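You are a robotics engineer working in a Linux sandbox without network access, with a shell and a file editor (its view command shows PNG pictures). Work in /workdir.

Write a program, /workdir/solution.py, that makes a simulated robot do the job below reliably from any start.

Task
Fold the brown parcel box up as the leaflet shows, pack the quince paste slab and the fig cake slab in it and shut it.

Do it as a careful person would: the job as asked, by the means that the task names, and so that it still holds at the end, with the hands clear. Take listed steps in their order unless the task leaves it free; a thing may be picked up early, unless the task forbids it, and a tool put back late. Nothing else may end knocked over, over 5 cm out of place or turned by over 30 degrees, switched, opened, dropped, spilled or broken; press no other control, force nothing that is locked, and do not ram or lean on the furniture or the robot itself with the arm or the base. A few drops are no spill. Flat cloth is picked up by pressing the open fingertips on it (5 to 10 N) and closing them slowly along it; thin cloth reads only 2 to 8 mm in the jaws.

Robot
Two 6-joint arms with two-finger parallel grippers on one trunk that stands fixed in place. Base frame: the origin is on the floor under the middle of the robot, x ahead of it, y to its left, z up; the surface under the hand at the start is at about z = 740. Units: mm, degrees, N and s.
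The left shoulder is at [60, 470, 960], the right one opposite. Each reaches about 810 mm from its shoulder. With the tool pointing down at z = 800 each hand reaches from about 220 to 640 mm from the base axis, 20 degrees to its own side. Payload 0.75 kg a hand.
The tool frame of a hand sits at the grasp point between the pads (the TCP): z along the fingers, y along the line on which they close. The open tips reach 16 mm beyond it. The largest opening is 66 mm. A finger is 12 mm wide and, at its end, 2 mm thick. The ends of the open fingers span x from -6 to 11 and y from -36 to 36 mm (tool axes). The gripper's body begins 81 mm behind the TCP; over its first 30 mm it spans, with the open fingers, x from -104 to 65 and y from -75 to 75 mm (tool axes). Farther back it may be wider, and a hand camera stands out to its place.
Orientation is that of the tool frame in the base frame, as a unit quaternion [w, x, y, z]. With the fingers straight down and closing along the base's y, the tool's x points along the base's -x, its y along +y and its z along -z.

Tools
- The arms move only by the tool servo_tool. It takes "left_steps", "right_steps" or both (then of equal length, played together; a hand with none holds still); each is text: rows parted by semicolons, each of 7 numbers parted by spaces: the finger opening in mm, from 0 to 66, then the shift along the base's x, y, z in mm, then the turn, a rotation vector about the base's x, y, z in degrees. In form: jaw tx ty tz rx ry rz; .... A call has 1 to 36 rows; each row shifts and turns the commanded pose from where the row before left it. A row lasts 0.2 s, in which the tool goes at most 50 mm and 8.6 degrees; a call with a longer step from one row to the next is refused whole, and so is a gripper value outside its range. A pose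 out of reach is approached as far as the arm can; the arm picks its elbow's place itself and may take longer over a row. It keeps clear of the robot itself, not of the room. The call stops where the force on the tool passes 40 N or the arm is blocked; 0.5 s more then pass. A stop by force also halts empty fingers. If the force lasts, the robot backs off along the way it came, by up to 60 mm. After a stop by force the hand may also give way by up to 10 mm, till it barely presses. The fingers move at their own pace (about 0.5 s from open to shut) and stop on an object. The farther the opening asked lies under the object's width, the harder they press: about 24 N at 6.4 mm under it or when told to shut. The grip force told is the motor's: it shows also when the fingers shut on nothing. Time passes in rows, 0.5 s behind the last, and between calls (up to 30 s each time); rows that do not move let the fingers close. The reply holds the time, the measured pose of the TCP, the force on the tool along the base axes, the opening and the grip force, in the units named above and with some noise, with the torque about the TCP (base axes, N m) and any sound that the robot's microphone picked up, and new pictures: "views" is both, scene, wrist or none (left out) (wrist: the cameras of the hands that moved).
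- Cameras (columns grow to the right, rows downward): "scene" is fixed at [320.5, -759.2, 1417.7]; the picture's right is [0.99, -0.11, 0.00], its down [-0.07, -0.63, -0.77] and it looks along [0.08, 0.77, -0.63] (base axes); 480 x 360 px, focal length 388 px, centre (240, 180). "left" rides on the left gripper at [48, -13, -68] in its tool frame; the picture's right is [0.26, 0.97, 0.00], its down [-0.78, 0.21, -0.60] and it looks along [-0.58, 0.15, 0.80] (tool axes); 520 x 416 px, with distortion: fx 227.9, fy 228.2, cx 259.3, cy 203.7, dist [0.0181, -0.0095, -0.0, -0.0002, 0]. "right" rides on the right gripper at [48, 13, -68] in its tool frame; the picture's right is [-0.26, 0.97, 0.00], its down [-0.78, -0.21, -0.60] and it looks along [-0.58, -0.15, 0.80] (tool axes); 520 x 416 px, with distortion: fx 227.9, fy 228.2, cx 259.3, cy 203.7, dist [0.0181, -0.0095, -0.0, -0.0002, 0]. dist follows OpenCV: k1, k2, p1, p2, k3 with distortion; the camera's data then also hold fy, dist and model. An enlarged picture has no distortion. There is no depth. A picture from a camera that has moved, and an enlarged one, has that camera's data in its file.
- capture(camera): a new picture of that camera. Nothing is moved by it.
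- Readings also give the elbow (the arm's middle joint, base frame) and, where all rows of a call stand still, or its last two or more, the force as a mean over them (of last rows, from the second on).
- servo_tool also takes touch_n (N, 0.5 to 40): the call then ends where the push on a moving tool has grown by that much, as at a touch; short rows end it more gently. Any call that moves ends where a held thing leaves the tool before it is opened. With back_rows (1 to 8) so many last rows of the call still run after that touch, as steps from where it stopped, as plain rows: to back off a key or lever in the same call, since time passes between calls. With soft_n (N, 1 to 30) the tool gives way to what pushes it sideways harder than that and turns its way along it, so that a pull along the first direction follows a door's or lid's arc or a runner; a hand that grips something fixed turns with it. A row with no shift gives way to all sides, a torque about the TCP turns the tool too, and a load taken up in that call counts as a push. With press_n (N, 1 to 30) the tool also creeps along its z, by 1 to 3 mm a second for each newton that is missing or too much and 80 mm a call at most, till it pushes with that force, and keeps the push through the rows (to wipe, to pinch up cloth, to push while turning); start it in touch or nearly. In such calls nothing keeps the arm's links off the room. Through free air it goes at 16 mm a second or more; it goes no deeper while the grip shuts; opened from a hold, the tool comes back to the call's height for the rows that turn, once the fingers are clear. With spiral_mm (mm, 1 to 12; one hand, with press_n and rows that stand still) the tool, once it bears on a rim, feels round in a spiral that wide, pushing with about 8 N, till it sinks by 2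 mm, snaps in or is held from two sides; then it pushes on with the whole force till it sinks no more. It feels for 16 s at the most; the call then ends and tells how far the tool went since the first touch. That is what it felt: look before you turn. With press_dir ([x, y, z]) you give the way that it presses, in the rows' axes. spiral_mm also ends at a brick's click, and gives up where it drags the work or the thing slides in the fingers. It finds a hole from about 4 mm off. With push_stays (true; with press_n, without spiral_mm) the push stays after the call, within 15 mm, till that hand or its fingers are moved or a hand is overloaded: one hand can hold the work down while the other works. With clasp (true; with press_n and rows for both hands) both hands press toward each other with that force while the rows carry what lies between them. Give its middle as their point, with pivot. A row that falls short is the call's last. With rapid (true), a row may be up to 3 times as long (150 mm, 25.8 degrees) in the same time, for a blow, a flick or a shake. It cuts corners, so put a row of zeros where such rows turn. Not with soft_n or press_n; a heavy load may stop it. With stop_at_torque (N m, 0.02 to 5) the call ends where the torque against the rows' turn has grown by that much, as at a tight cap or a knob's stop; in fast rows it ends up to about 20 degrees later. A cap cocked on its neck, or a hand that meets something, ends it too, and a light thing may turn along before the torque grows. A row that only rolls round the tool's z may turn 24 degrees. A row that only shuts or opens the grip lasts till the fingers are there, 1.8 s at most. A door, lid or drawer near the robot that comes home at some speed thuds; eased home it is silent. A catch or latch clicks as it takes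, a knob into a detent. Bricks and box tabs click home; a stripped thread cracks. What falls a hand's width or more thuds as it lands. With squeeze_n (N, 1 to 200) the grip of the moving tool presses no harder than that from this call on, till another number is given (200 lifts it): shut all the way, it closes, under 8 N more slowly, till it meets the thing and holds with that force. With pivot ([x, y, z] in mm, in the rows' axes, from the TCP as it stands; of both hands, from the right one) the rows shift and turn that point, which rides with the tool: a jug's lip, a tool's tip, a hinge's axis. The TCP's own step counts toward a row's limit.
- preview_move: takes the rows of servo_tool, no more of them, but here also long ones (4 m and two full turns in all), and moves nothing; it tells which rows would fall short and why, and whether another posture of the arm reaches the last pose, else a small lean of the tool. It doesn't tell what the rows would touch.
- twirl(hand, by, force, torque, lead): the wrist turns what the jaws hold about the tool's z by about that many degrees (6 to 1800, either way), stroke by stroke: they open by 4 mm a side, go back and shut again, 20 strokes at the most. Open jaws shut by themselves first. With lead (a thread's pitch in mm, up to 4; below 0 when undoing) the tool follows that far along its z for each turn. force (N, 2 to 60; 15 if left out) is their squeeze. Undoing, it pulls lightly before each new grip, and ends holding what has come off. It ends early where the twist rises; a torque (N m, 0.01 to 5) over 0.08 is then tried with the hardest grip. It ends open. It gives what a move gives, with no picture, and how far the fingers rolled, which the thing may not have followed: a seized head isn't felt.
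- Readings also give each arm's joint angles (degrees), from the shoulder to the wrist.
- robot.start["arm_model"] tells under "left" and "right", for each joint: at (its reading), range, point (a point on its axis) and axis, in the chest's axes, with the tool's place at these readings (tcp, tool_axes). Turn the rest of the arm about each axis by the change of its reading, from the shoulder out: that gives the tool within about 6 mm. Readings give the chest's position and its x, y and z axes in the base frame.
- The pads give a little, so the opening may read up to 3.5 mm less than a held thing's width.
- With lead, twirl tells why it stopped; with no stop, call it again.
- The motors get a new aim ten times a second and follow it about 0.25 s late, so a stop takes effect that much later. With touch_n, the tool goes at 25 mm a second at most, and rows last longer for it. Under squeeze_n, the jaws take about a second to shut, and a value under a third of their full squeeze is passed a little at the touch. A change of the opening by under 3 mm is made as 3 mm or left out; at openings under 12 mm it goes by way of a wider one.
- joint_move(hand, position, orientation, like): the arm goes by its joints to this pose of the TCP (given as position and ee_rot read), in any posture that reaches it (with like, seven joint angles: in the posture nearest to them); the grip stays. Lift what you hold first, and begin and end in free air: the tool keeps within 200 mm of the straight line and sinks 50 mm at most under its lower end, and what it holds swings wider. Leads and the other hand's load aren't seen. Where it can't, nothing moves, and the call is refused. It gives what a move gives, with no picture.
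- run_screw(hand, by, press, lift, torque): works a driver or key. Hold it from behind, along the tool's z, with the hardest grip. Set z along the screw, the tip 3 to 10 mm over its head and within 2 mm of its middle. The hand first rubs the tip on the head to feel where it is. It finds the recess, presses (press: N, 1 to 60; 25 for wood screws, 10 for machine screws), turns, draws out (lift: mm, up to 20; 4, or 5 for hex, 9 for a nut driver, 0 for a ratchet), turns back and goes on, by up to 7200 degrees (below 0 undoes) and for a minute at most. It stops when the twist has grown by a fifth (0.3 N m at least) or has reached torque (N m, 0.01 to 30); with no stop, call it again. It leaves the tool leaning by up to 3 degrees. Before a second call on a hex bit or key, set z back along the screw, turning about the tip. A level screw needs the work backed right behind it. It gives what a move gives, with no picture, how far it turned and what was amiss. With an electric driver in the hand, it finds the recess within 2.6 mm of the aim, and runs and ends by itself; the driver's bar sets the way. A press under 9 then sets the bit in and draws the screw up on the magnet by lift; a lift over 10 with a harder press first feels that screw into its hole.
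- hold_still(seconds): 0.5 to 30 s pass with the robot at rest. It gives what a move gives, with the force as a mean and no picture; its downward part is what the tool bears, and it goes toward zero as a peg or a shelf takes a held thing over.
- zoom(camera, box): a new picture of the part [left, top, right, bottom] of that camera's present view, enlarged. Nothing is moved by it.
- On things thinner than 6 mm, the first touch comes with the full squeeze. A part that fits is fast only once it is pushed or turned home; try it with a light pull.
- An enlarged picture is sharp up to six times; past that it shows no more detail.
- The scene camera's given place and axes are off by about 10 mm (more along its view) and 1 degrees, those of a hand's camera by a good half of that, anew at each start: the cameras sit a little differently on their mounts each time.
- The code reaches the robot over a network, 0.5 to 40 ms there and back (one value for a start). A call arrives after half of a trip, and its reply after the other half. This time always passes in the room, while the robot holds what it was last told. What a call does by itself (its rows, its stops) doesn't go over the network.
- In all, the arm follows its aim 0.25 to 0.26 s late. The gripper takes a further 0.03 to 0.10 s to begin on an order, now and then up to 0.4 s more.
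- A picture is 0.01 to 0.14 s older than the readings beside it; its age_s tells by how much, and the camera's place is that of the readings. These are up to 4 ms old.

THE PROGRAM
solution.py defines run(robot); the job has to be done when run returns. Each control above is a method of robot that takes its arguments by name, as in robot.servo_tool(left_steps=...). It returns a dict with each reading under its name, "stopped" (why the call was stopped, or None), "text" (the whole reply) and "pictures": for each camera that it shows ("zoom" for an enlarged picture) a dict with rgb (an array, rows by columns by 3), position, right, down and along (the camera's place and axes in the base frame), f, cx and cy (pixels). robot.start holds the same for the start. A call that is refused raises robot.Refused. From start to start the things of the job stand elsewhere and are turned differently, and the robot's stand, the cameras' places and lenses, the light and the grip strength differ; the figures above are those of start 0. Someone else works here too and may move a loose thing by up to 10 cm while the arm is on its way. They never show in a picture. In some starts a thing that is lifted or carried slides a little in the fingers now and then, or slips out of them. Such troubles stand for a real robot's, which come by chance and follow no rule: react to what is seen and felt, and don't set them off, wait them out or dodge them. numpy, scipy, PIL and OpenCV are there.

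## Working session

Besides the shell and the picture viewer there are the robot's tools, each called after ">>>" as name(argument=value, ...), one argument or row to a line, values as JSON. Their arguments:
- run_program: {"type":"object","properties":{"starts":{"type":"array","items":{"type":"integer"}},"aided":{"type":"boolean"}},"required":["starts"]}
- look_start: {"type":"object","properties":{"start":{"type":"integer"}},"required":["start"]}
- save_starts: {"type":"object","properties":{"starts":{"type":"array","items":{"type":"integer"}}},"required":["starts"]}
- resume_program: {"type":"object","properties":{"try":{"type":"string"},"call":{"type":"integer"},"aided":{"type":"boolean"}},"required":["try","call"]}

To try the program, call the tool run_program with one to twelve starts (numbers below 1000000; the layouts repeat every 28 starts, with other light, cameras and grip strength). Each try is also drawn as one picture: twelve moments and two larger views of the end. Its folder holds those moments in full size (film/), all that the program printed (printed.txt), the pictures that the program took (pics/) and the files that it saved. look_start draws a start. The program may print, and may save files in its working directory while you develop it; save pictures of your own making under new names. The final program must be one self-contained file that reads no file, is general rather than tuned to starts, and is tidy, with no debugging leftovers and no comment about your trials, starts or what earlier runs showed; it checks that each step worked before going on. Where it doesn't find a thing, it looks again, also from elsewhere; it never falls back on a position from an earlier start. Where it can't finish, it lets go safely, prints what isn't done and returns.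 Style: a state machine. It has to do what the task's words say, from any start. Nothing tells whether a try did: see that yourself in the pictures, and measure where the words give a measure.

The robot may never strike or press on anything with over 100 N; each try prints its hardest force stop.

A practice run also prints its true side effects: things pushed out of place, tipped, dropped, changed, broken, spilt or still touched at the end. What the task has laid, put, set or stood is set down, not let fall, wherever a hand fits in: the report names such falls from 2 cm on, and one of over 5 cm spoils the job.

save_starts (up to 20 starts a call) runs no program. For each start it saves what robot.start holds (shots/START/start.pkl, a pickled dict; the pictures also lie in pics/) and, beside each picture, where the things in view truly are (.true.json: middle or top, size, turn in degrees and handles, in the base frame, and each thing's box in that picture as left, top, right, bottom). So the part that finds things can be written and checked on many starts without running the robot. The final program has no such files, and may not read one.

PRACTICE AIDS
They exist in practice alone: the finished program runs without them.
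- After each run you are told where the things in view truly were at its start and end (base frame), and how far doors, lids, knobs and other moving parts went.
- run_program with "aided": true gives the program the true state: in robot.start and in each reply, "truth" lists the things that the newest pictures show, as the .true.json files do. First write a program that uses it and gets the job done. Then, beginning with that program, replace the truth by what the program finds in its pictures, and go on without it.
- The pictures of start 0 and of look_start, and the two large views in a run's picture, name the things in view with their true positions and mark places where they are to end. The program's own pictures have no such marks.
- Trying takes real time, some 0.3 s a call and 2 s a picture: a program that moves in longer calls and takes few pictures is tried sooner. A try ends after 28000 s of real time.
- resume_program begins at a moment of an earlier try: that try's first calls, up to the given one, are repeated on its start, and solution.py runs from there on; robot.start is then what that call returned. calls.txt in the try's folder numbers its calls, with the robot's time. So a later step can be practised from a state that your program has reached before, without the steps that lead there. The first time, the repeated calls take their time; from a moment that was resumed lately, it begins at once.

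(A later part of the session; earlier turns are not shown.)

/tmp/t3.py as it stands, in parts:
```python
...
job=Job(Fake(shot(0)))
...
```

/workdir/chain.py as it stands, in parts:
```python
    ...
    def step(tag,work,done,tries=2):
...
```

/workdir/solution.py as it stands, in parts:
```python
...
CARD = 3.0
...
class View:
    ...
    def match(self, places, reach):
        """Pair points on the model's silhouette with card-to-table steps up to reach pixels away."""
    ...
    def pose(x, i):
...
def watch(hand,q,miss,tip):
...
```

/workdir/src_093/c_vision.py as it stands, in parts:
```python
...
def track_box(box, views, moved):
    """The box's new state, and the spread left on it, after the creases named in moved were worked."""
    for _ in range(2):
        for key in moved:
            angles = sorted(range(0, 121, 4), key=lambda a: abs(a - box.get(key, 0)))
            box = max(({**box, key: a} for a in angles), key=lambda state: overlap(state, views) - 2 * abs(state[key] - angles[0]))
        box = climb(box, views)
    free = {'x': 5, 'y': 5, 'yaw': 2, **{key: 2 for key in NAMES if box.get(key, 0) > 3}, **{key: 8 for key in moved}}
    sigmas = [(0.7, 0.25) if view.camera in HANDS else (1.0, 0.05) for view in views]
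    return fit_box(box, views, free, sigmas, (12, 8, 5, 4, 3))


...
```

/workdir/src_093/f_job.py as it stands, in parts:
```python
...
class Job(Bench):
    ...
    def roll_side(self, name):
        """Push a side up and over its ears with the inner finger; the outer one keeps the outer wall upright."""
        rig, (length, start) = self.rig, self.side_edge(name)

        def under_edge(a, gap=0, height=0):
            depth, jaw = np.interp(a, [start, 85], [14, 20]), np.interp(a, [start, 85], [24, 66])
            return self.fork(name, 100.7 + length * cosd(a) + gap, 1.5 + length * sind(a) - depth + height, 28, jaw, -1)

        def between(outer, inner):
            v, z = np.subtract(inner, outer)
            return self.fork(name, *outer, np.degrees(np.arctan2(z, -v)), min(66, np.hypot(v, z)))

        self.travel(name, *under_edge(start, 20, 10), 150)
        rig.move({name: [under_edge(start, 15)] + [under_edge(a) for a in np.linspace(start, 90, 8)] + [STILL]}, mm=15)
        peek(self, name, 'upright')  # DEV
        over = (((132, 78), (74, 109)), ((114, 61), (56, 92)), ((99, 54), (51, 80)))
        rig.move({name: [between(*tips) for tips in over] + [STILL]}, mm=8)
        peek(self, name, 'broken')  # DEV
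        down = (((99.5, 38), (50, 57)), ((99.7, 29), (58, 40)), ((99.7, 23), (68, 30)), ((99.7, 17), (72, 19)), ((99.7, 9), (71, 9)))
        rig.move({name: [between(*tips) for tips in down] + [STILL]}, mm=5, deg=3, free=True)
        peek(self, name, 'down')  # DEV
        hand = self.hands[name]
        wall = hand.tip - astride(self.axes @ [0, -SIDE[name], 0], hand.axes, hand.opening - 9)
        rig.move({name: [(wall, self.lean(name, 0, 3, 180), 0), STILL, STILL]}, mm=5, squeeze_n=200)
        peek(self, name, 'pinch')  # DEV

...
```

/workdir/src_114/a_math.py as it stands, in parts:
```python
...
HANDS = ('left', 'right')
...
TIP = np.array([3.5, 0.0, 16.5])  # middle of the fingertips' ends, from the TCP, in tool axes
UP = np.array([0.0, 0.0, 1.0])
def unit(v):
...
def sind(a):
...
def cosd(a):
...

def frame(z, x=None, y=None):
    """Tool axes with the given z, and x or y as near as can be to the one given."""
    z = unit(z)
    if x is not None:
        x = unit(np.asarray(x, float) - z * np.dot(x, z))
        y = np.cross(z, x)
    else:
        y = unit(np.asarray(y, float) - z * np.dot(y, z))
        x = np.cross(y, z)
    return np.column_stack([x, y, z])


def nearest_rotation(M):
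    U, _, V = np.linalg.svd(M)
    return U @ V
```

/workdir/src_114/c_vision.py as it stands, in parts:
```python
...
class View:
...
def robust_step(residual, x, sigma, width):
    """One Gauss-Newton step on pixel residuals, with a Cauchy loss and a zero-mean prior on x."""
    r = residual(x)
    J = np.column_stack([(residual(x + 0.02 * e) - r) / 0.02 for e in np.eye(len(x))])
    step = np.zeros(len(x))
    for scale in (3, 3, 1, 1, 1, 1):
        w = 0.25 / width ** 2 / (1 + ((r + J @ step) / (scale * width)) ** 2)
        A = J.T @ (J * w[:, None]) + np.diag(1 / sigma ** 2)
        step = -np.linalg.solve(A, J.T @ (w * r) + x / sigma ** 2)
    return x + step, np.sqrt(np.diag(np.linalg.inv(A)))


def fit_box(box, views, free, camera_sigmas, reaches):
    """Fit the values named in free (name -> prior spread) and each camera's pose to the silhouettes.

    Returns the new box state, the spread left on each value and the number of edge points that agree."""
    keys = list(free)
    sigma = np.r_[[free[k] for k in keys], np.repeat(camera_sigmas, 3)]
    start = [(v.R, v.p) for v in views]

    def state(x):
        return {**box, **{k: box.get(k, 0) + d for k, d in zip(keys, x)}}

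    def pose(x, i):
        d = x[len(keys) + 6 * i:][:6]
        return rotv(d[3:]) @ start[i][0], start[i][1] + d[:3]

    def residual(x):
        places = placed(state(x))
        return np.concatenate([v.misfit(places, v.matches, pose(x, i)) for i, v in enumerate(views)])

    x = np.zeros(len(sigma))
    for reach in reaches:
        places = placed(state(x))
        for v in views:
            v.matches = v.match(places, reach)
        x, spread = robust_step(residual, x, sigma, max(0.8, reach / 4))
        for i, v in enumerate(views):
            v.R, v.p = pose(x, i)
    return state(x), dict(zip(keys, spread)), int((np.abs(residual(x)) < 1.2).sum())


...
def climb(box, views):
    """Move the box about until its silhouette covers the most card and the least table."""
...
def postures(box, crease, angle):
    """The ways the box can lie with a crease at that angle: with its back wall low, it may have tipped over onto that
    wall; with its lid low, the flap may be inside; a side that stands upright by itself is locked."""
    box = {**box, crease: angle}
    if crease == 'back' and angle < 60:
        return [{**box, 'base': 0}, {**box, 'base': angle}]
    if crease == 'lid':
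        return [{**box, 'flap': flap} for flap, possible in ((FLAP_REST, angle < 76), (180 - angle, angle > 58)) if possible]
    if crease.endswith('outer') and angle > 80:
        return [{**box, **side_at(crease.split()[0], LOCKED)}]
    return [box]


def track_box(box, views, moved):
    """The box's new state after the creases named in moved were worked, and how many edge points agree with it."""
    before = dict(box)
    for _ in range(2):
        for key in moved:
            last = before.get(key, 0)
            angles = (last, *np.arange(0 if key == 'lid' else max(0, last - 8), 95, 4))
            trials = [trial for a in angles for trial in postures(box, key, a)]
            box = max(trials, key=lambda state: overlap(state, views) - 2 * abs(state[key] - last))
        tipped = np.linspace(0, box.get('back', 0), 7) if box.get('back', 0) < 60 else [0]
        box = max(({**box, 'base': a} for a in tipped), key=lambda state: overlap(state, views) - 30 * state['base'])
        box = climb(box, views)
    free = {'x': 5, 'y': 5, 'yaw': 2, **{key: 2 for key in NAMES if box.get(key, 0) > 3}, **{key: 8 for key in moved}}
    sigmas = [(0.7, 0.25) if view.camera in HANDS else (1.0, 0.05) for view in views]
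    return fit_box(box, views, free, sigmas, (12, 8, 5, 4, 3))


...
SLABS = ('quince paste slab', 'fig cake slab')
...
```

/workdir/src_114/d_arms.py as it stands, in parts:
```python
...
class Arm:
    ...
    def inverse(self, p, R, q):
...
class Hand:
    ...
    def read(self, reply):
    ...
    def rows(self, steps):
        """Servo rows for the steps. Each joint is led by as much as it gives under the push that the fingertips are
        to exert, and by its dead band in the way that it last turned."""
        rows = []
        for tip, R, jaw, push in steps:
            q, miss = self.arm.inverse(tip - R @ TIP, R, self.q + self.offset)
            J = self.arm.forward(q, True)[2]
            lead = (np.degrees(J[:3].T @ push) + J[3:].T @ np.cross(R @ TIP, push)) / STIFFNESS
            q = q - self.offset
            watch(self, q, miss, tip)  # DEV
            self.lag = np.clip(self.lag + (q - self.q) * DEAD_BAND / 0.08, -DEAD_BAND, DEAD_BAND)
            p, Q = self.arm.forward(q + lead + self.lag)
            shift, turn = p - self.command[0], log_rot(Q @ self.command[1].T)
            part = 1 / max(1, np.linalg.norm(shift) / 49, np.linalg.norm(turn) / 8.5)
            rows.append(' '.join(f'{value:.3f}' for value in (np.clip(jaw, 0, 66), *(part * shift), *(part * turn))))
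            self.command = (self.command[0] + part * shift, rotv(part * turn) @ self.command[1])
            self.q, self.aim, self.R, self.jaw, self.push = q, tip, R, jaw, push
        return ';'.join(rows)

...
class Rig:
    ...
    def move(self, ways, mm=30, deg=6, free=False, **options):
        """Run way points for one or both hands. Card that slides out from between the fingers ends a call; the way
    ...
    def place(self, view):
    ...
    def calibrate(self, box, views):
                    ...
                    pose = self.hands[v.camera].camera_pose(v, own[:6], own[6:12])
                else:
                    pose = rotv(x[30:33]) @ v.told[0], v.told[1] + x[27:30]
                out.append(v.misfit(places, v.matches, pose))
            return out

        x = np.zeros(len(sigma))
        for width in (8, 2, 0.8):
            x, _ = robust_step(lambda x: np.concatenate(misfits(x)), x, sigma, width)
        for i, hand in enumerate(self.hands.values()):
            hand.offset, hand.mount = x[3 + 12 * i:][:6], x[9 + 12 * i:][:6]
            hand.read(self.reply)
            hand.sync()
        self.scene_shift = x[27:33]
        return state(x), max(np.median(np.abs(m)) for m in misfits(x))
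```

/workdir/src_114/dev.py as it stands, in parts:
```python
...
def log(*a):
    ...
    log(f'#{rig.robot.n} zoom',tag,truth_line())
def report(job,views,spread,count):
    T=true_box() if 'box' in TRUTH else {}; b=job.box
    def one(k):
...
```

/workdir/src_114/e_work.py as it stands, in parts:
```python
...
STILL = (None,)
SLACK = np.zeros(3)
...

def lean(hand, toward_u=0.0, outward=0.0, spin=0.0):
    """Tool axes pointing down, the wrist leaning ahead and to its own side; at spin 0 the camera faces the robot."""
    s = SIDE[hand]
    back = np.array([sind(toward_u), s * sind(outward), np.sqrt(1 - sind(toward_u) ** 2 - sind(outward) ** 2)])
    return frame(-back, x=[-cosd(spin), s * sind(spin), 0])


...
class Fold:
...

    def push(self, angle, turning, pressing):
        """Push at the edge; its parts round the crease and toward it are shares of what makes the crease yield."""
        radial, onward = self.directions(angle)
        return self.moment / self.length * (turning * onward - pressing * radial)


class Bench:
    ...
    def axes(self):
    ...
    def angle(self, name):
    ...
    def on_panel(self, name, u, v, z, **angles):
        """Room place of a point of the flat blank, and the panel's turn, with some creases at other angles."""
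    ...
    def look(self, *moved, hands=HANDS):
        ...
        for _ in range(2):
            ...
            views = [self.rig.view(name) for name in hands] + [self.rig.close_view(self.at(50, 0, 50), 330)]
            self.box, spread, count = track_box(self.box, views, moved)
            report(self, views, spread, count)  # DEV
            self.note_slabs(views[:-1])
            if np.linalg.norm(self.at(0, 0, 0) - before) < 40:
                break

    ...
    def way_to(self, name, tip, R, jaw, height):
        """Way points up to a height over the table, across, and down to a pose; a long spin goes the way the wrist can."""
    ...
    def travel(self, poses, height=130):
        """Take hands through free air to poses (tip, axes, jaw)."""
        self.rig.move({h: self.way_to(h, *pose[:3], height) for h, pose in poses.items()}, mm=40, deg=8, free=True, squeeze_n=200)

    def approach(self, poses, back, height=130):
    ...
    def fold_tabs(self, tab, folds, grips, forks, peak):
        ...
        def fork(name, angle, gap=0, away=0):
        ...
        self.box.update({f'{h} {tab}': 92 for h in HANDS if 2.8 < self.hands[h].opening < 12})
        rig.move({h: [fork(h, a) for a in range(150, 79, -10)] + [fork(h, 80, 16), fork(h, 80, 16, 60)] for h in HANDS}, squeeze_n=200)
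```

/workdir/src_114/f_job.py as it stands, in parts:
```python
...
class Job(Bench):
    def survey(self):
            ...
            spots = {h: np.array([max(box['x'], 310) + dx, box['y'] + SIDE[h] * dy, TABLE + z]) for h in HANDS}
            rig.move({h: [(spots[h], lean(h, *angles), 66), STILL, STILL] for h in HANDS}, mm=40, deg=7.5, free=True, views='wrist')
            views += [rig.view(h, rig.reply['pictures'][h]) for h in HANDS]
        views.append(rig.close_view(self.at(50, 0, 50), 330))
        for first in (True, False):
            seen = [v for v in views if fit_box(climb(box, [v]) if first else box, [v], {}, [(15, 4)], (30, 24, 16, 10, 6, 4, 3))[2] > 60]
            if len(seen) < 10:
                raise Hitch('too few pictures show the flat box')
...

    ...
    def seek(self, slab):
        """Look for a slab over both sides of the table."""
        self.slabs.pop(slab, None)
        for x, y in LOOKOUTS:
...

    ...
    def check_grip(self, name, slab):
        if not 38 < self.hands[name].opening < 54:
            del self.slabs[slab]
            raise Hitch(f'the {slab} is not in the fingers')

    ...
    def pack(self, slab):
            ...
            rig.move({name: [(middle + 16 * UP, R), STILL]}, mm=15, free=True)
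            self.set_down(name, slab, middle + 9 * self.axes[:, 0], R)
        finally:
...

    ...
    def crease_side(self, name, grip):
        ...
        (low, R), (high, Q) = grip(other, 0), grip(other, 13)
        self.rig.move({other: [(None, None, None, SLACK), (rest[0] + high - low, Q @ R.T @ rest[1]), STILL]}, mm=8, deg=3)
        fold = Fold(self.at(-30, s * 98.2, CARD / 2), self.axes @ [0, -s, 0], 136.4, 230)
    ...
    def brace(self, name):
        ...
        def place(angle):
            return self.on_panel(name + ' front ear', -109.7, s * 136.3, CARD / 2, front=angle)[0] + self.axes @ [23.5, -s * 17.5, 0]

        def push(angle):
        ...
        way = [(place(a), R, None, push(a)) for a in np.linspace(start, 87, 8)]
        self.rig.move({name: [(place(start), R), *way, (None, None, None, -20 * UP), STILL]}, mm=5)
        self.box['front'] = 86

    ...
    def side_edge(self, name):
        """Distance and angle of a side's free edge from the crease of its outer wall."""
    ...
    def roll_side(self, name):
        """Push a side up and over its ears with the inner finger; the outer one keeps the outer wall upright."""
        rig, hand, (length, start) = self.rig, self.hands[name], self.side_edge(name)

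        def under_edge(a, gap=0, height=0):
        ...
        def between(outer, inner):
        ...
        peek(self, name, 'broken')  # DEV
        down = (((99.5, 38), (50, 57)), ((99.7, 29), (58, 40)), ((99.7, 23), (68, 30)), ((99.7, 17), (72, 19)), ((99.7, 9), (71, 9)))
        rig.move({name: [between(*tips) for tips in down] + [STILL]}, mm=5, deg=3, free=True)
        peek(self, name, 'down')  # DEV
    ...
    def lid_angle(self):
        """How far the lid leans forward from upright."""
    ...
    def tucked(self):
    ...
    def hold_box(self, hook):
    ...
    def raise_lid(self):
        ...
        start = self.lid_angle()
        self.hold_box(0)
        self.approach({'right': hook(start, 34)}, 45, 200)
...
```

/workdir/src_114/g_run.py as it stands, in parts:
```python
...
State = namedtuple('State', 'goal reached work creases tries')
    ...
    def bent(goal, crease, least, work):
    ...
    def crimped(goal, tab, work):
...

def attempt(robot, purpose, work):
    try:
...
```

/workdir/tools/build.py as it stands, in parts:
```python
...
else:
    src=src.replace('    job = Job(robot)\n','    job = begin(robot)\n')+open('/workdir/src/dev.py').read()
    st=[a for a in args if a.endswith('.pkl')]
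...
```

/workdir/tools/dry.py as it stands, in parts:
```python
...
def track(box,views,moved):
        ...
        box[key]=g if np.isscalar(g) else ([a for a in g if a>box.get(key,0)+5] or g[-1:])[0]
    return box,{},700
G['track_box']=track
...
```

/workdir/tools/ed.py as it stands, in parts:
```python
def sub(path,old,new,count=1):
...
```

```bash
cd /workdir && grep -n "frame(" src/*.py | grep -v getframe; cat > /tmp/e.py <<'EOF'
exec(open('tools/ed.py').read())
f='src/f_job.py'
s=open(f).read().replace('self.hold_box(0)','self.hold_box(1)').replace('middle + 9 * self.axes[:, 0]','middle + 6 * self.axes[:, 0]').replace('del self.slabs[slab]','self.slabs.pop(slab, None)'); open(f,'w').write(s)
sub(f,'''        self.rig.move({name: [(place(start), R), *way, (None, None, None, -20 * UP), STILL]}, mm=5)
''','''        self.rig.move({name: [(place(start), R), *way, pressing(14), STILL]}, mm=5)
        spare = np.clip(34 - np.linalg.norm(self.hands[name].force), 0, 6)
        self.rig.move({name: [pressing(14 + spare), STILL]})
        log('   brace', spare, self.hands[name].force, self.hands[name].tip)  # DEV
''')
sub(f,'''        rig, hand, (length, start) = self.rig, self.hands[name], self.side_edge(name)
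''','''        rig, (length, start) = self.rig, self.side_edge(name)
''')
sub(f,'''            seen = [v for v in views if fit_box(climb(box, [v]) if first else box, [v], {}, [(15, 4)], (30, 24, 16, 10, 6, 4, 3))[2] > 60]
''','''            seen = [view for view in views if shows(view, climb(box, [view]) if first else box)]
''')
import re
for g in (f,'src/e_work.py'):
    s=open(g).read()
    s=re.sub(r'\(None, None, None, -(\w+) \* UP\)',r'pressing(\1)',s).replace('(None, None, None, SLACK)','pressing(0)')
    s=re.sub(r'\(None, None, (\w+)\), STILL, STILL',r'*jaws(\1)',s)
    s=re.sub(r'\[\*jaws\((\w+)\)\]',r'jaws(\1)',s)
    open(g,'w').write(s)
sub('src/e_work.py','''def lean(hand, toward_u''','''def pressing(force):
    """Way point that stays in place and pushes down with that force."""
    return None, None, None, -force * UP


def jaws(opening):
    """Way points that stay in place while the fingers go to that opening."""
    return [(None, None, opening), STILL, STILL]


def lean(hand, toward_u''')
sub('src/e_work.py','''    def push(self, angle, turning, pressing):''','''    def push(self, angle, turning, bearing):''')
sub('src/e_work.py','''(turning * onward - pressing * radial)''','''(turning * onward - bearing * radial)''')
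sub('src/e_work.py','''frame(-back, x=[-cosd(spin), s * sind(spin), 0])''','''frame(-back, [-cosd(spin), s * sind(spin), 0])''')
sub('src/e_work.py','''            self.box, spread, count = track_box(self.box, views, moved)
            report(self, views, spread, count)  # DEV
''','''            self.box = track_box(self.box, views, moved)
            report(self, views)  # DEV
''')
sub('src/dev.py','''def report(job,views,spread,count):
''','''def report(job,views):
    spread={k:0 for k in job.box}; count=sum(len(v.matches[0]) for v in views)
''')
between('src/a_math.py','def frame(','def nearest_rotation','''def frame(z, x):
    """Tool axes with the given z, and x as near as can be to the one given."""
    y = unit(np.cross(z, x))
    return np.column_stack([np.cross(y, z), y, z])


''')
v='src/c_vision.py'
sub(v,'''    return x + step, np.sqrt(np.diag(np.linalg.inv(A)))''','''    return x + step''')
sub(v,'''        x, spread = robust_step''','''        x = robust_step''')
sub(v,'''    return state(x), dict(zip(keys, spread)), int((np.abs(residual(x)) < 1.2).sum())
''','''    return state(x), int((np.abs(residual(x)) < 1.2).sum())


def shows(view, box):
    """Whether the box's edges can be matched in a view whose camera pose is only roughly known."""
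    return fit_box(box, [view], {}, [(15, 4)], (30, 24, 16, 10, 6, 4, 3))[1] > 60
''')
sub(v,'''Returns the new box state, the spread left on each value and the number''','''Returns the new box state and the number''')
sub(v,''' were worked, and how many edge points agree with it."""''',''' were worked."""''')
sub(v,'''    return fit_box(box, views, free, sigmas, (12, 8, 5, 4, 3))
''','''    return fit_box(box, views, free, sigmas, (12, 8, 5, 4, 3))[0]
''')
sub('src/d_arms.py','x, _ = robust_step','x = robust_step')
g='src/g_run.py'
between(g,'    return [\n        State(\'box found\'','def attempt(','''    def each_slab(goal, test, work):
        return [State(f'{slab} {goal}', partial(test, slab), partial(work, slab), [], 10) for slab in SLABS]

    return [
        State('box found', lambda: job.calibrated, job.survey, [], 3),
        *each_slab('out of the way', job.lies_aside, job.put_aside),
        *(bent(h + ' back ear in', h + ' back ear', 68, partial(job.fold_back_ear, h)) for h in HANDS),
        bent('back wall creased', 'back', 31, job.crease_back),
        bent('front wall creased', 'front', 30, job.crease_front),
        bent('front wall up', 'front', 60, job.stand_front),
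        crimped('front ears in', 'front ear', job.fold_front_ears),
        State('left side locked', lambda: 'left' in job.locked, job.close_left, ['left outer'], 4),
        State('right side locked', lambda: 'right' in job.locked, job.close_right, ['right outer'], 4),
        *each_slab('packed', lambda slab: slab in job.packed, job.pack),
        crimped('wings in', 'wing', job.fold_wings),
        State('lid upright', lambda: job.lid_angle() < 22 or job.tucked(), job.raise_lid, ['lid'], 4),
        State('flap bent', lambda: job.angle('flap') > 45, job.bend_flap, [], 4),
        State('lid shut', lambda: job.pressed and job.lid_angle() > 80, job.shut_lid, ['lid'], 4),
    ]


''')
EOF
python3 /tmp/e.py && python3 tools/build.py final && cp solution.py /tmp/final.py && (python3 -m pyflakes solution.py; python3 -m pycodestyle --max-line-length=140 solution.py) 2>&1 | head; awk 'length>130' solution.py | wc -l; grep -n "pressing(\|jaws(" solution.py | cut -c1-150; grep -n -B3 -A3 "def frame\|def attempt" solution.py; python3 tools/build.py MAXTRY=3 && python3 tools/dry.py 0 2>&1 | tail -8
```

```text
src/a_math.py:43:def frame(z, x=None, y=None):
src/e_work.py:13:    return frame(-back, x=[-cosd(spin), s * sind(spin), 0])
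python3.13: No module named pyflakes
python3.13: No module named pycodestyle
4
642:def pressing(force):
647:def jaws(opening):
774:        self.rig.move({h: jaws(0) for h in poses})
784:            ways[name] = [(hand.tip, None, None, SLACK), *jaws(jaw), (hand.tip + off,)]
800:        self.rig.move({name: [(spot, R), pressing(force), STILL]}, mm=5)
876:            rig.move({name: [*jaws(30), off, fork(name, 45, 16, 55), STILL]}, deg=8, free=True)
964:        self.rig.move({name: jaws(0)}, squeeze_n=4)
1045:        ways = {h: [spot(h), pressing(13), STILL] for h in HANDS}
1084:        self.rig.move({h: [*jaws(36), (tip - 70 * R[:, 2], R, None, SLACK)]
1115:        self.rig.move({'left': [grip(0, a, (a - 45) / 5) for a in range(90, 59, -5)] + jaws(66)}, mm=8)
1168:            self.rig.move({other: [rest, pressing(9), STILL]}, mm=8, deg=3)
1171:        self.rig.move({other: [pressing(0), (rest[0] + high - low, Q @ R.T @ rest[1]), STILL]}, mm=8, deg=3)
1212:        self.rig.move({name: [(place(start), R), *way, pressing(14), STILL]}, mm=5)
1214:        self.rig.move({name: [pressing(14 + spare), STILL]})
1315:        self.rig.move({'left': [self.wall_top('left', 0, hook), pressing(17), STILL]}, mm=5)
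1367:        rig.move({'left': [pressing(0), (left.aim - 40 * left.R[:, 2],)]}, mm=10)
40-    return Rotation.from_quat([q[1], q[2], q[3], q[0]]).as_matrix()
41-
42-
43:def frame(z, x):
44-    """Tool axes with the given z, and x as near as can be to the one given."""
45-    y = unit(np.cross(z, x))
46-    return np.column_stack([np.cross(y, z), y, z])
--
1420-    ]
1421-
1422-
1423:def attempt(robot, purpose, work):
1424-    try:
1425-        work()
1426-    except (Hitch, robot.Refused) as hitch:
              ~~~~~~~~^^^
  File "<string>", line 1479, in run
  File "<string>", line 1479, in <genexpr>
  File "<string>", line 1459, in attempt
  File "<string>", line 744, in look
  File "<string>", line 751, in note_slabs
  File "<string>", line 709, in axes
TypeError: tuple indices must be integers or slices, not str
```

```bash
cd /workdir && sed -i 's/    return box,{},700/    return box/' tools/dry.py && python3 tools/dry.py 0 2>&1 | tail -3; cat > tools/lint.py <<'EOF'
import ast,re,sys
src=open('/workdir/solution.py').read(); tree=ast.parse(src)
for n in ast.walk(tree):
    if isinstance(n,ast.FunctionDef):
        st={x.id for x in ast.walk(n) if isinstance(x,ast.Name) and isinstance(x.ctx,ast.Store)}|{a.arg for a in n.args.args}
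        ld={x.id for x in ast.walk(n) if isinstance(x,ast.Name) and isinstance(x.ctx,ast.Load)}
        if st-ld-{'_','self'}: print('unused in',n.name,st-ld-{'_','self'})
    if isinstance(n,(ast.FunctionDef,ast.ClassDef)) and len(re.findall(r'\b'+n.name+r'\b',src))<2: print('never used',n.name)
for n in tree.body:
    if isinstance(n,ast.Assign):
        for x in ast.walk(n.targets[0]):
            if isinstance(x,ast.Name) and len(re.findall(r'\b'+x.id+r'\b',src))<2: print('const',x.id)
st={x.attr for x in ast.walk(tree) if isinstance(x,ast.Attribute) and isinstance(x.ctx,ast.Store)}; ld={x.attr for x in ast.walk(tree) if isinstance(x,ast.Attribute) and isinstance(x.ctx,ast.Load)}
print('attrs',st-ld)
L=src.splitlines()
for i,l in enumerate(L):
    if len(l)>128: print(i+1,len(l),l.strip()[:60])
    if re.match(r'(def|class|# ---)',l) and not(L[i-1]=='' and (L[i-2]=='' or L[i-2].startswith('#'))): print('blank lines',i+1,l[:30])
print(len(L),'lines', [w for w in('DEV','truth','log(','peek','snap','open(') if w in src])
EOF
python3 tools/build.py final && python3 tools/lint.py
```

```text
The box is folded, packed and shut.
0 4060 rows 266 calls
never used run
unused in rows {'miss'}
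attrs set()
763 130 self.rig.move({h: self.way_to(h, *pose[:3], height) for h, p
881 135 rig.move({h: [fork(h, a) for a in range(150, 79, -10)] + [fo
908 132 rig.move({h: [(spots[h], lean(h, *angles), 66), STILL, STILL
1205 133 return self.on_panel(name + ' front ear', -109.7, s * 136.3,
1246 133 down = (((99.5, 38), (50, 57)), ((99.7, 29), (58, 40)), ((99
1445 lines []
```

```bash
cd /workdir && cat > /tmp/e.py <<'EOF'
exec(open('tools/ed.py').read())
sub('src/d_arms.py','''            q, miss = self.arm.inverse(tip - R @ TIP, R, self.q + self.offset)
''','''            q, _ = self.arm.inverse(tip - R @ TIP, R, self.q + self.offset)
''')
sub('src/d_arms.py','watch(self, q, miss, tip)','watch(self, q, _, tip)')
e='src/e_work.py'
sub(e,'''        self.rig.move({h: self.way_to(h, *pose[:3], height) for h, pose in poses.items()}, mm=40, deg=8, free=True, squeeze_n=200)
''','''        ways = {h: self.way_to(h, *pose[:3], height) for h, pose in poses.items()}
        self.rig.move(ways, mm=40, deg=8, free=True, squeeze_n=200)
''')
sub(e,'''        rig.move({h: [fork(h, a) for a in range(150, 79, -10)] + [fork(h, 80, 16), fork(h, 80, 16, 60)] for h in HANDS}, squeeze_n=200)
''','''        ways = {h: [fork(h, a) for a in range(150, 79, -10)] + [fork(h, 80, 16), fork(h, 80, 16, 60)] for h in HANDS}
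        rig.move(ways, squeeze_n=200)
''')
f='src/f_job.py'
sub(f,'''            rig.move({h: [(spots[h], lean(h, *angles), 66), STILL, STILL] for h in HANDS}, mm=40, deg=7.5, free=True, views='wrist')
''','''            ways = {h: [(spots[h], lean(h, *angles), 66), STILL, STILL] for h in HANDS}
            rig.move(ways, mm=40, deg=7.5, free=True, views='wrist')
''')
sub(f,'''            return self.on_panel(name + ' front ear', -109.7, s * 136.3, CARD / 2, front=angle)[0] + self.axes @ [23.5, -s * 17.5, 0]
''','''            edge, _ = self.on_panel(name + ' front ear', -109.7, s * 136.3, CARD / 2, front=angle)
            return edge + self.axes @ [23.5, -s * 17.5, 0]
''')
sub(f,'''((99.7, 23), (68, 30)), ((99.7, 17), (72, 19)), ((99.7, 9), (71, 9)))''','''((99.7, 23), (68, 30)),
                ((99.7, 17), (72, 19)), ((99.7, 9), (71, 9)))''')
s=open('src/a_math.py').read()
open('src/a_math.py','w').write('''"""Fold the parcel box from its flat blank, pack the two slabs in it and shut it.

A jointed model of the box is fitted to the pictures after every step. The state machine at the end of this file
always works on the first goal that the model does not show as reached.
"""
'''+s)
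EOF
python3 /tmp/e.py && python3 tools/build.py MAXTRY=3 && python3 tools/dry.py 0 2>&1 | tail -2 && python3 tools/build.py final && python3 tools/lint.py && cp solution.py final_115.py && cp -r src src_115
```

```text
The box is folded, packed and shut.
0 4060 rows 266 calls
never used run
attrs set()
1455 lines []
```

>>> run_program(
  starts=[101,102,103,104,105,106,107,108,109,110,111,112],
)

```text
start 101: the program ran to its end; ended at 699 s after 339 calls; force stops 0; side effects: none; picture: runs/115_start101/film.png
truly, at the start (base frame, mm): brown parcel box middle [328.0, -99.0, 741.0], turned -92.0 degrees; quince paste slab middle [508.0, 125.0, 750.0], turned 95.0 degrees; brown parcel box inside top [332.0, -99.0, 743.0], turned -92.0 degrees; fig cake slab middle [335.0, -465.0, 750.0], turned 47.0 degrees; brown parcel box left outer wall middle [332.0, 32.0, 741.0], turned to -0.0 degrees (shut 90.0, open 0.0); brown parcel box left wall top middle [333.0, 67.0, 741.0], turned to 0.0 degrees (shut 90.0, open 0.0); brown parcel box left inner wall middle [334.0, 103.0, 741.0], turned to 0.0 degrees (shut 90.0, open 0.0); brown parcel box left back ear middle [419.0, 18.0, 741.0], turned to 0.0 degrees (shut 90.0, open 0.0); brown parcel box left front ear middle [244.0, 23.0, 741.0], turned to -0.0 degrees (shut 90.0, open 0.0); brown parcel box back wall middle [418.0, -102.0, 741.0], turned to -0.0 degrees (shut 90.0, open 0.0); brown parcel box left lid wing middle [508.0, 7.0, 741.0], turned to 0.0 degrees (shut 90.0, open 0.0); brown parcel box front wall middle [240.0, -97.0, 741.0], turned to 0.0 degrees (shut 90.0, open 0.0); brown parcel box lid middle [505.0, -104.0, 741.0], turned to -0.0 degrees (shut 90.0, open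 0.0); brown parcel box right inner wall middle [323.0, -301.0, 741.0], turned to 0.0 degrees (shut 90.0, open 0.0); brown parcel box right wall top middle [324.0, -266.0, 741.0], turned to 0.0 degrees (shut 90.0, open 0.0); brown parcel box right outer wall middle [325.0, -230.0, 741.0], turned to -0.0 degrees (shut 90.0, open 0.0)
truly, at the end (base frame, mm): brown parcel box left wall top middle [329.0, -24.0, 806.0], turned to 94.8 degrees (shut 90.0, open 0.0); brown parcel box right wall top middle [335.0, -214.0, 807.0], turned to 89.0 degrees (shut 90.0, open 0.0); brown parcel box left outer wall middle [329.0, -21.0, 774.0], turned to 89.6 degrees (shut 90.0, open 0.0); brown parcel box left inner wall middle [329.0, -28.0, 774.0], turned to 84.6 degrees (shut 90.0, open 0.0); brown parcel box left lid wing middle [331.0, -37.0, 781.0], turned to 100.6 degrees (shut 90.0, open 0.0); brown parcel box right outer wall middle [335.0, -218.0, 774.0], turned to 89.6 degrees (shut 90.0, open 0.0); brown parcel box right lid wing middle [336.0, -204.0, 780.0], turned to 95.1 degrees (shut 90.0, open 0.0); brown parcel box right inner wall middle [335.0, -210.0, 775.0], turned to 90.3 degrees (shut 90.0, open 0.0); brown parcel box lid middle [332.0, -119.0, 804.0], turned to 91.2 degrees (shut 90.0, open 0.0); brown parcel box front wall middle [275.0, -121.0, 774.0], turned to 89.2 degrees (shut 90.0, open 0.0); brown parcel box tuck flap middle [278.0, -121.0, 773.0], turned to 88.4 degrees (shut 90.0, open 0.0); brown parcel box back wall middle [388.0, -117.0, 774.0], turned to 91.2 degrees (shut 90.0, open 0.0)
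truly, parts that move: brown parcel box left outer wall turns from 90 (shut) to 0 (open) degrees: -0 at the start, -0 to 90.4 on the way, 89.6 at the end; brown parcel box left wall top turns from 90 (shut) to 0 (open) degrees: 0 at the start, 0 to 98.3 on the way, 94.8 at the end; brown parcel box left inner wall turns from 90 (shut) to 0 (open) degrees: 0 at the start, 0 to 109 on the way, 84.6 at the end; brown parcel box left back ear turns from 90 (shut) to 0 (open) degrees: 0 at the start, 0 to 172 on the way, 89.5 at the end; brown parcel box left front ear turns from 90 (shut) to 0 (open) degrees: -0 at the start, -22.7 to 172 on the way, 89.5 at the end; brown parcel box back wall turns from 90 (shut) to 0 (open) degrees: -0 at the start, -0 to 92.4 on the way, 91.2 at the end; brown parcel box left lid wing turns from 90 (shut) to 0 (open) degrees: 0 at the start, -0.1 to 172 on the way, 100.6 at the end; brown parcel box front wall turns from 90 (shut) to 0 (open) degrees: 0 at the start, 0 to 145.8 on the way, 89.2 at the end
The box is folded, packed and shut.

start 102: the program ran to its end; ended at 705 s after 339 calls; force stops 0; side effects: none; picture: runs/115_start102/film.png
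truly, at the start (base frame, mm): brown parcel box middle [334.0, -70.0, 741.0], turned -63.0 degrees; quince paste slab middle [349.0, 229.0, 750.0], turned -75.0 degrees; brown parcel box inside top [338.0, -68.0, 743.0], turned -63.0 degrees; fig cake slab middle [430.0, -378.0, 750.0], turned -148.0 degrees; brown parcel box right inner wall middle [425.0, -251.0, 741.0], turned to 0.0 degrees (shut 90.0, open 0.0); brown parcel box right wall top middle [409.0, -219.0, 741.0], turned to 0.0 degrees (shut 90.0, open 0.0); brown parcel box right outer wall middle [393.0, -187.0, 741.0], turned to -0.0 degrees (shut 90.0, open 0.0); brown parcel box right front ear middle [310.0, -217.0, 741.0], turned to -0.0 degrees (shut 90.0, open 0.0); brown parcel box right back ear middle [467.0, -138.0, 741.0], turned to 0.0 degrees (shut 90.0, open 0.0); brown parcel box left back ear middle [359.0, 76.0, 741.0], turned to 0.0 degrees (shut 90.0, open 0.0); brown parcel box left outer wall middle [276.0, 47.0, 741.0], turned to -0.0 degrees (shut 90.0, open 0.0); brown parcel box left wall top middle [260.0, 79.0, 741.0], turned to 0.0 degrees (shut 90.0, open 0.0); brown parcel box left inner wall middle [244.0, 111.0, 741.0], turned to 0.0 degrees (shut 90.0, open 0.0); brown parcel box left lid wing middle [443.0, 108.0, 741.0], turned to 0.0 degrees (shut 90.0, open 0.0); brown parcel box front wall middle [255.0, -110.0, 741.0], turned to 0.0 degrees (shut 90.0, open 0.0); brown parcel box back wall middle [414.0, -30.0, 741.0], turned to -0.0 degrees (shut 90.0, open 0.0)
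truly, at the end (base frame, mm): brown parcel box left wall top middle [338.0, -29.0, 806.0], turned to 93.0 degrees (shut 90.0, open 0.0); brown parcel box right wall top middle [346.0, -219.0, 807.0], turned to 89.3 degrees (shut 90.0, open 0.0); brown parcel box left outer wall middle [338.0, -26.0, 774.0], turned to 89.6 degrees (shut 90.0, open 0.0); brown parcel box left lid wing middle [339.0, -40.0, 780.0], turned to 97.2 degrees (shut 90.0, open 0.0); brown parcel box left inner wall middle [338.0, -33.0, 774.0], turned to 86.3 degrees (shut 90.0, open 0.0); brown parcel box right outer wall middle [346.0, -223.0, 774.0], turned to 89.6 degrees (shut 90.0, open 0.0); brown parcel box right lid wing middle [346.0, -210.0, 780.0], turned to 91.8 degrees (shut 90.0, open 0.0); brown parcel box right inner wall middle [345.0, -216.0, 775.0], turned to 90.1 degrees (shut 90.0, open 0.0); brown parcel box lid middle [342.0, -124.0, 804.0], turned to 91.2 degrees (shut 90.0, open 0.0); brown parcel box front wall middle [285.0, -127.0, 774.0], turned to 89.2 degrees (shut 90.0, open 0.0); brown parcel box tuck flap middle [288.0, -127.0, 773.0], turned to 88.4 degrees (shut 90.0, open 0.0); brown parcel box back wall middle [397.0, -122.0, 774.0], turned to 91.2 degrees (shut 90.0, open 0.0)
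truly, parts that move: brown parcel box right inner wall turns from 90 (shut) to 0 (open) degrees: 0 at the start, 0 to 107.9 on the way, 90.1 at the end; brown parcel box right wall top turns from 90 (shut) to 0 (open) degrees: 0 at the start, -0.2 to 98.4 on the way, 89.3 at the end; brown parcel box right outer wall turns from 90 (shut) to 0 (open) degrees: -0 at the start, -2.2 to 90.4 on the way, 89.6 at the end; brown parcel box right front ear turns from 90 (shut) to 0 (open) degrees: -0 at the start, -20.1 to 172 on the way, 89.5 at the end; brown parcel box right back ear turns from 90 (shut) to 0 (open) degrees: 0 at the start, 0 to 172 on the way, 89.5 at the end; brown parcel box left back ear turns from 90 (shut) to 0 (open) degrees: 0 at the start, 0 to 172 on the way, 89.5 at the end; brown parcel box left outer wall turns from 90 (shut) to 0 (open) degrees: -0 at the start, -0 to 90.4 on the way, 89.6 at the end; brown parcel box left wall top turns from 90 (shut) to 0 (open) degrees: 0 at the start, 0 to 98.1 on the way, 93 at the end
fig cake slab packed: the fig cake slab is not where it was
The box is folded, packed and shut.

start 103: the program ran to its end; ended at 704 s after 342 calls; force stops 0; side effects: none; picture: runs/115_start103/film.png
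truly, at the start (base frame, mm): brown parcel box middle [333.0, -16.0, 741.0], turned -112.0 degrees; quince paste slab middle [436.0, 269.0, 750.0], turned 130.0 degrees; brown parcel box inside top [337.0, -17.0, 743.0], turned -112.0 degrees; fig cake slab middle [301.0, -351.0, 750.0], turned 148.0 degrees; brown parcel box right back ear middle [369.0, -160.0, 741.0], turned to 0.0 degrees (shut 90.0, open 0.0); brown parcel box right wall top middle [271.0, -171.0, 741.0], turned to 0.0 degrees (shut 90.0, open 0.0); brown parcel box right lid wing middle [455.0, -185.0, 741.0], turned to 0.0 degrees (shut 90.0, open 0.0); brown parcel box right inner wall middle [257.0, -203.0, 741.0], turned to 0.0 degrees (shut 90.0, open 0.0); brown parcel box right outer wall middle [284.0, -137.0, 741.0], turned to -0.0 degrees (shut 90.0, open 0.0); brown parcel box left front ear middle [297.0, 128.0, 741.0], turned to -0.0 degrees (shut 90.0, open 0.0); brown parcel box front wall middle [251.0, 17.0, 741.0], turned to 0.0 degrees (shut 90.0, open 0.0); brown parcel box left outer wall middle [383.0, 105.0, 741.0], turned to -0.0 degrees (shut 90.0, open 0.0); brown parcel box left wall top middle [396.0, 139.0, 741.0], turned to 0.0 degrees (shut 90.0, open 0.0); brown parcel box back wall middle [416.0, -49.0, 741.0], turned to -0.0 degrees (shut 90.0, open 0.0); brown parcel box lid middle [497.0, -82.0, 741.0], turned to -0.0 degrees (shut 90.0, open 0.0); brown parcel box right front ear middle [207.0, -94.0, 741.0], turned to -0.0 degrees (shut 90.0, open 0.0)
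truly, at the end (base frame, mm): brown parcel box left wall top middle [338.0, -23.0, 806.0], turned to 94.4 degrees (shut 90.0, open 0.0); brown parcel box right wall top middle [340.0, -214.0, 807.0], turned to 82.2 degrees (shut 90.0, open 0.0); brown parcel box left outer wall middle [338.0, -20.0, 774.0], turned to 89.6 degrees (shut 90.0, open 0.0); brown parcel box left lid wing middle [340.0, -35.0, 780.0], turned to 98.4 degrees (shut 90.0, open 0.0); brown parcel box left inner wall middle [338.0, -27.0, 774.0], turned to 85.0 degrees (shut 90.0, open 0.0); brown parcel box right outer wall middle [340.0, -217.0, 774.0], turned to 89.6 degrees (shut 90.0, open 0.0); brown parcel box right inner wall middle [340.0, -210.0, 775.0], turned to 97.1 degrees (shut 90.0, open 0.0); brown parcel box right lid wing middle [341.0, -204.0, 780.0], turned to 95.1 degrees (shut 90.0, open 0.0); brown parcel box lid middle [339.0, -119.0, 804.0], turned to 91.2 degrees (shut 90.0, open 0.0); brown parcel box front wall middle [282.0, -119.0, 774.0], turned to 89.2 degrees (shut 90.0, open 0.0); brown parcel box tuck flap middle [285.0, -119.0, 773.0], turned to 88.4 degrees (shut 90.0, open 0.0); brown parcel box back wall middle [395.0, -118.0, 774.0], turned to 91.2 degrees (shut 90.0, open 0.0)
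truly, parts that move: brown parcel box right back ear turns from 90 (shut) to 0 (open) degrees: 0 at the start, 0 to 172 on the way, 89.5 at the end; brown parcel box right wall top turns from 90 (shut) to 0 (open) degrees: 0 at the start, 0 to 98.6 on the way, 82.2 at the end; brown parcel box right lid wing turns from 90 (shut) to 0 (open) degrees: 0 at the start, -0.5 to 172 on the way, 95.1 at the end; brown parcel box right inner wall turns from 90 (shut) to 0 (open) degrees: 0 at the start, 0 to 107.2 on the way, 97.1 at the end; brown parcel box right outer wall turns from 90 (shut) to 0 (open) degrees: -0 at the start, -2.2 to 90.4 on the way, 89.6 at the end; brown parcel box left front ear turns from 90 (shut) to 0 (open) degrees: -0 at the start, -20.6 to 172 on the way, 89.5 at the end; brown parcel box front wall turns from 90 (shut) to 0 (open) degrees: 0 at the start, 0 to 145 on the way, 89.2 at the end; brown parcel box left outer wall turns from 90 (shut) to 0 (open) degrees: -0 at the start, -0 to 90.4 on the way, 89.6 at the end
The box is folded, packed and shut.

start 104: the program ran to its end; ended at 685 s after 320 calls; force stops 0; side effects: none; picture: runs/115_start104/film.png
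truly, at the start (base frame, mm): brown parcel box middle [338.0, 68.0, 741.0], turned -102.0 degrees; quince paste slab middle [504.0, 344.0, 750.0], turned 91.0 degrees; brown parcel box inside top [342.0, 67.0, 743.0], turned -102.0 degrees; fig cake slab middle [535.0, -172.0, 750.0], turned -44.0 degrees; brown parcel box left wall top middle [372.0, 231.0, 741.0], turned to 0.0 degrees (shut 90.0, open 0.0); brown parcel box left outer wall middle [364.0, 196.0, 741.0], turned to -0.0 degrees (shut 90.0, open 0.0); brown parcel box left inner wall middle [379.0, 266.0, 741.0], turned to 0.0 degrees (shut 90.0, open 0.0); brown parcel box left front ear middle [276.0, 203.0, 741.0], turned to -0.0 degrees (shut 90.0, open 0.0); brown parcel box left back ear middle [448.0, 167.0, 741.0], turned to 0.0 degrees (shut 90.0, open 0.0); brown parcel box front wall middle [251.0, 86.0, 741.0], turned to 0.0 degrees (shut 90.0, open 0.0); brown parcel box back wall middle [425.0, 50.0, 741.0], turned to -0.0 degrees (shut 90.0, open 0.0); brown parcel box left lid wing middle [533.0, 140.0, 741.0], turned to 0.0 degrees (shut 90.0, open 0.0); brown parcel box lid middle [510.0, 32.0, 741.0], turned to -0.0 degrees (shut 90.0, open 0.0); brown parcel box right front ear middle [227.0, -32.0, 741.0], turned to -0.0 degrees (shut 90.0, open 0.0); brown parcel box right outer wall middle [311.0, -61.0, 741.0], turned to -0.0 degrees (shut 90.0, open 0.0); brown parcel box right back ear middle [399.0, -68.0, 741.0], turned to 0.0 degrees (shut 90.0, open 0.0)
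truly, at the end (base frame, mm): brown parcel box left wall top middle [344.0, -25.0, 806.0], turned to 92.9 degrees (shut 90.0, open 0.0); brown parcel box right wall top middle [347.0, -215.0, 807.0], turned to 81.5 degrees (shut 90.0, open 0.0); brown parcel box left outer wall middle [344.0, -22.0, 774.0], turned to 89.6 degrees (shut 90.0, open 0.0); brown parcel box right outer wall middle [347.0, -219.0, 774.0], turned to 89.6 degrees (shut 90.0, open 0.0); brown parcel box right lid wing middle [348.0, -206.0, 780.0], turned to 93.1 degrees (shut 90.0, open 0.0); brown parcel box right inner wall middle [347.0, -212.0, 776.0], turned to 97.8 degrees (shut 90.0, open 0.0); brown parcel box left inner wall middle [344.0, -29.0, 774.0], turned to 86.5 degrees (shut 90.0, open 0.0); brown parcel box left lid wing middle [345.0, -37.0, 780.0], turned to 99.4 degrees (shut 90.0, open 0.0); brown parcel box lid middle [346.0, -120.0, 804.0], turned to 91.4 degrees (shut 90.0, open 0.0); brown parcel box front wall middle [289.0, -121.0, 774.0], turned to 89.3 degrees (shut 90.0, open 0.0); brown parcel box tuck flap middle [292.0, -121.0, 773.0], turned to 88.2 degrees (shut 90.0, open 0.0); brown parcel box back wall middle [401.0, -119.0, 774.0], turned to 91.0 degrees (shut 90.0, open 0.0)
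truly, parts that move: brown parcel box left wall top turns from 90 (shut) to 0 (open) degrees: 0 at the start, 0 to 99 on the way, 92.9 at the end; brown parcel box left outer wall turns from 90 (shut) to 0 (open) degrees: -0 at the start, -0 to 90.4 on the way, 89.6 at the end; brown parcel box left inner wall turns from 90 (shut) to 0 (open) degrees: 0 at the start, 0 to 110.2 on the way, 86.5 at the end; brown parcel box left front ear turns from 90 (shut) to 0 (open) degrees: -0 at the start, -25.6 to 172 on the way, 89.6 at the end; brown parcel box left back ear turns from 90 (shut) to 0 (open) degrees: 0 at the start, 0 to 172 on the way, 89.5 at the end; brown parcel box front wall turns from 90 (shut) to 0 (open) degrees: 0 at the start, 0 to 146.9 on the way, 89.3 at the end; brown parcel box back wall turns from 90 (shut) to 0 (open) degrees: -0 at the start, -0 to 92.4 on the way, 91 at the end; brown parcel box left lid wing turns from 90 (shut) to 0 (open) degrees: 0 at the start, 0 to 172 on the way, 99.4 at the end
The box is folded, packed and shut.

start 105: the program ran to its end; ended at 696 s after 340 calls; force stops 0; side effects: none; picture: runs/115_start105/film.png
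truly, at the start (base frame, mm): brown parcel box middle [345.0, -21.0, 741.0], turned -92.0 degrees; quince paste slab middle [481.0, 213.0, 750.0], turned 102.0 degrees; brown parcel box inside top [349.0, -22.0, 743.0], turned -92.0 degrees; fig cake slab middle [481.0, -336.0, 750.0], turned 73.0 degrees; brown parcel box right outer wall middle [341.0, -152.0, 741.0], turned to -0.0 degrees (shut 90.0, open 0.0); brown parcel box right wall top middle [340.0, -188.0, 741.0], turned to 0.0 degrees (shut 90.0, open 0.0); brown parcel box right inner wall middle [339.0, -224.0, 741.0], turned to 0.0 degrees (shut 90.0, open 0.0); brown parcel box right front ear middle [254.0, -139.0, 741.0], turned to -0.0 degrees (shut 90.0, open 0.0); brown parcel box right back ear middle [429.0, -144.0, 741.0], turned to 0.0 degrees (shut 90.0, open 0.0); brown parcel box front wall middle [256.0, -19.0, 741.0], turned to 0.0 degrees (shut 90.0, open 0.0); worm cooler middle [332.0, 945.0, 788.0], turned -90.0 degrees; brown parcel box back wall middle [434.0, -24.0, 741.0], turned to -0.0 degrees (shut 90.0, open 0.0); brown parcel box right lid wing middle [518.0, -138.0, 741.0], turned to 0.0 degrees (shut 90.0, open 0.0); brown parcel box lid middle [521.0, -27.0, 741.0], turned to -0.0 degrees (shut 90.0, open 0.0); swan neck pipe middle [530.0, 999.0, 820.0], turned -90.0 degrees; brown parcel box left front ear middle [261.0, 101.0, 741.0], turned to -0.0 degrees (shut 90.0, open 0.0)
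truly, at the end (base frame, mm): brown parcel box left wall top middle [336.0, -23.0, 806.0], turned to 93.9 degrees (shut 90.0, open 0.0); brown parcel box right wall top middle [346.0, -213.0, 807.0], turned to 85.2 degrees (shut 90.0, open 0.0); brown parcel box left outer wall middle [336.0, -19.0, 774.0], turned to 89.6 degrees (shut 90.0, open 0.0); brown parcel box left lid wing middle [338.0, -34.0, 780.0], turned to 97.9 degrees (shut 90.0, open 0.0); brown parcel box left inner wall middle [336.0, -26.0, 774.0], turned to 85.5 degrees (shut 90.0, open 0.0); brown parcel box right outer wall middle [346.0, -216.0, 774.0], turned to 89.6 degrees (shut 90.0, open 0.0); brown parcel box right lid wing middle [347.0, -204.0, 780.0], turned to 91.5 degrees (shut 90.0, open 0.0); brown parcel box right inner wall middle [346.0, -209.0, 775.0], turned to 94.2 degrees (shut 90.0, open 0.0); brown parcel box lid middle [341.0, -118.0, 804.0], turned to 91.2 degrees (shut 90.0, open 0.0); brown parcel box front wall middle [284.0, -121.0, 774.0], turned to 89.2 degrees (shut 90.0, open 0.0); brown parcel box tuck flap middle [287.0, -120.0, 773.0], turned to 88.4 degrees (shut 90.0, open 0.0); brown parcel box back wall middle [397.0, -115.0, 774.0], turned to 91.2 degrees (shut 90.0, open 0.0)
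truly, parts that move: brown parcel box right outer wall turns from 90 (shut) to 0 (open) degrees: -0 at the start, -3.2 to 90.4 on the way, 89.6 at the end; brown parcel box right wall top turns from 90 (shut) to 0 (open) degrees: 0 at the start, -0.2 to 98.4 on the way, 85.2 at the end; brown parcel box right inner wall turns from 90 (shut) to 0 (open) degrees: 0 at the start, 0 to 109.8 on the way, 94.2 at the end; brown parcel box right front ear turns from 90 (shut) to 0 (open) degrees: -0 at the start, -21.8 to 172 on the way, 89.5 at the end; brown parcel box right back ear turns from 90 (shut) to 0 (open) degrees: 0 at the start, 0 to 172 on the way, 89.5 at the end; brown parcel box front wall turns from 90 (shut) to 0 (open) degrees: 0 at the start, 0 to 145.4 on the way, 89.2 at the end; brown parcel box back wall turns from 90 (shut) to 0 (open) degrees: -0 at the start, -0 to 92.4 on the way, 91.2 at the end; brown parcel box right lid wing turns from 90 (shut) to 0 (open) degrees: 0 at the start, 0 to 172 on the way, 91.5 at the end
The box is folded, packed and shut.

start 106: the program ran to its end; ended at 700 s after 333 calls; force stops 0; side effects: none; picture: runs/115_start106/film.png
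truly, at the start (base frame, mm): brown parcel box middle [347.0, 38.0, 741.0], turned -72.0 degrees; quince paste slab middle [588.0, 320.0, 750.0], turned 74.0 degrees; brown parcel box inside top [350.0, 39.0, 743.0], turned -72.0 degrees; fig cake slab middle [371.0, -408.0, 750.0], turned -11.0 degrees; brown parcel box right front ear middle [300.0, -103.0, 741.0], turned to -0.0 degrees (shut 90.0, open 0.0); brown parcel box right outer wall middle [387.0, -87.0, 741.0], turned to -0.0 degrees (shut 90.0, open 0.0); brown parcel box right wall top middle [398.0, -121.0, 741.0], turned to 0.0 degrees (shut 90.0, open 0.0); brown parcel box right inner wall middle [408.0, -155.0, 741.0], turned to 0.0 degrees (shut 90.0, open 0.0); brown parcel box right back ear middle [467.0, -50.0, 741.0], turned to 0.0 degrees (shut 90.0, open 0.0); brown parcel box front wall middle [262.0, 11.0, 741.0], turned to 0.0 degrees (shut 90.0, open 0.0); brown parcel box back wall middle [432.0, 65.0, 741.0], turned to -0.0 degrees (shut 90.0, open 0.0); brown parcel box right lid wing middle [549.0, -14.0, 741.0], turned to 0.0 degrees (shut 90.0, open 0.0); brown parcel box left front ear middle [227.0, 125.0, 741.0], turned to -0.0 degrees (shut 90.0, open 0.0); brown parcel box lid middle [515.0, 92.0, 741.0], turned to -0.0 degrees (shut 90.0, open 0.0); brown parcel box left outer wall middle [307.0, 162.0, 741.0], turned to -0.0 degrees (shut 90.0, open 0.0); brown parcel box left back ear middle [393.0, 179.0, 741.0], turned to 0.0 degrees (shut 90.0, open 0.0)
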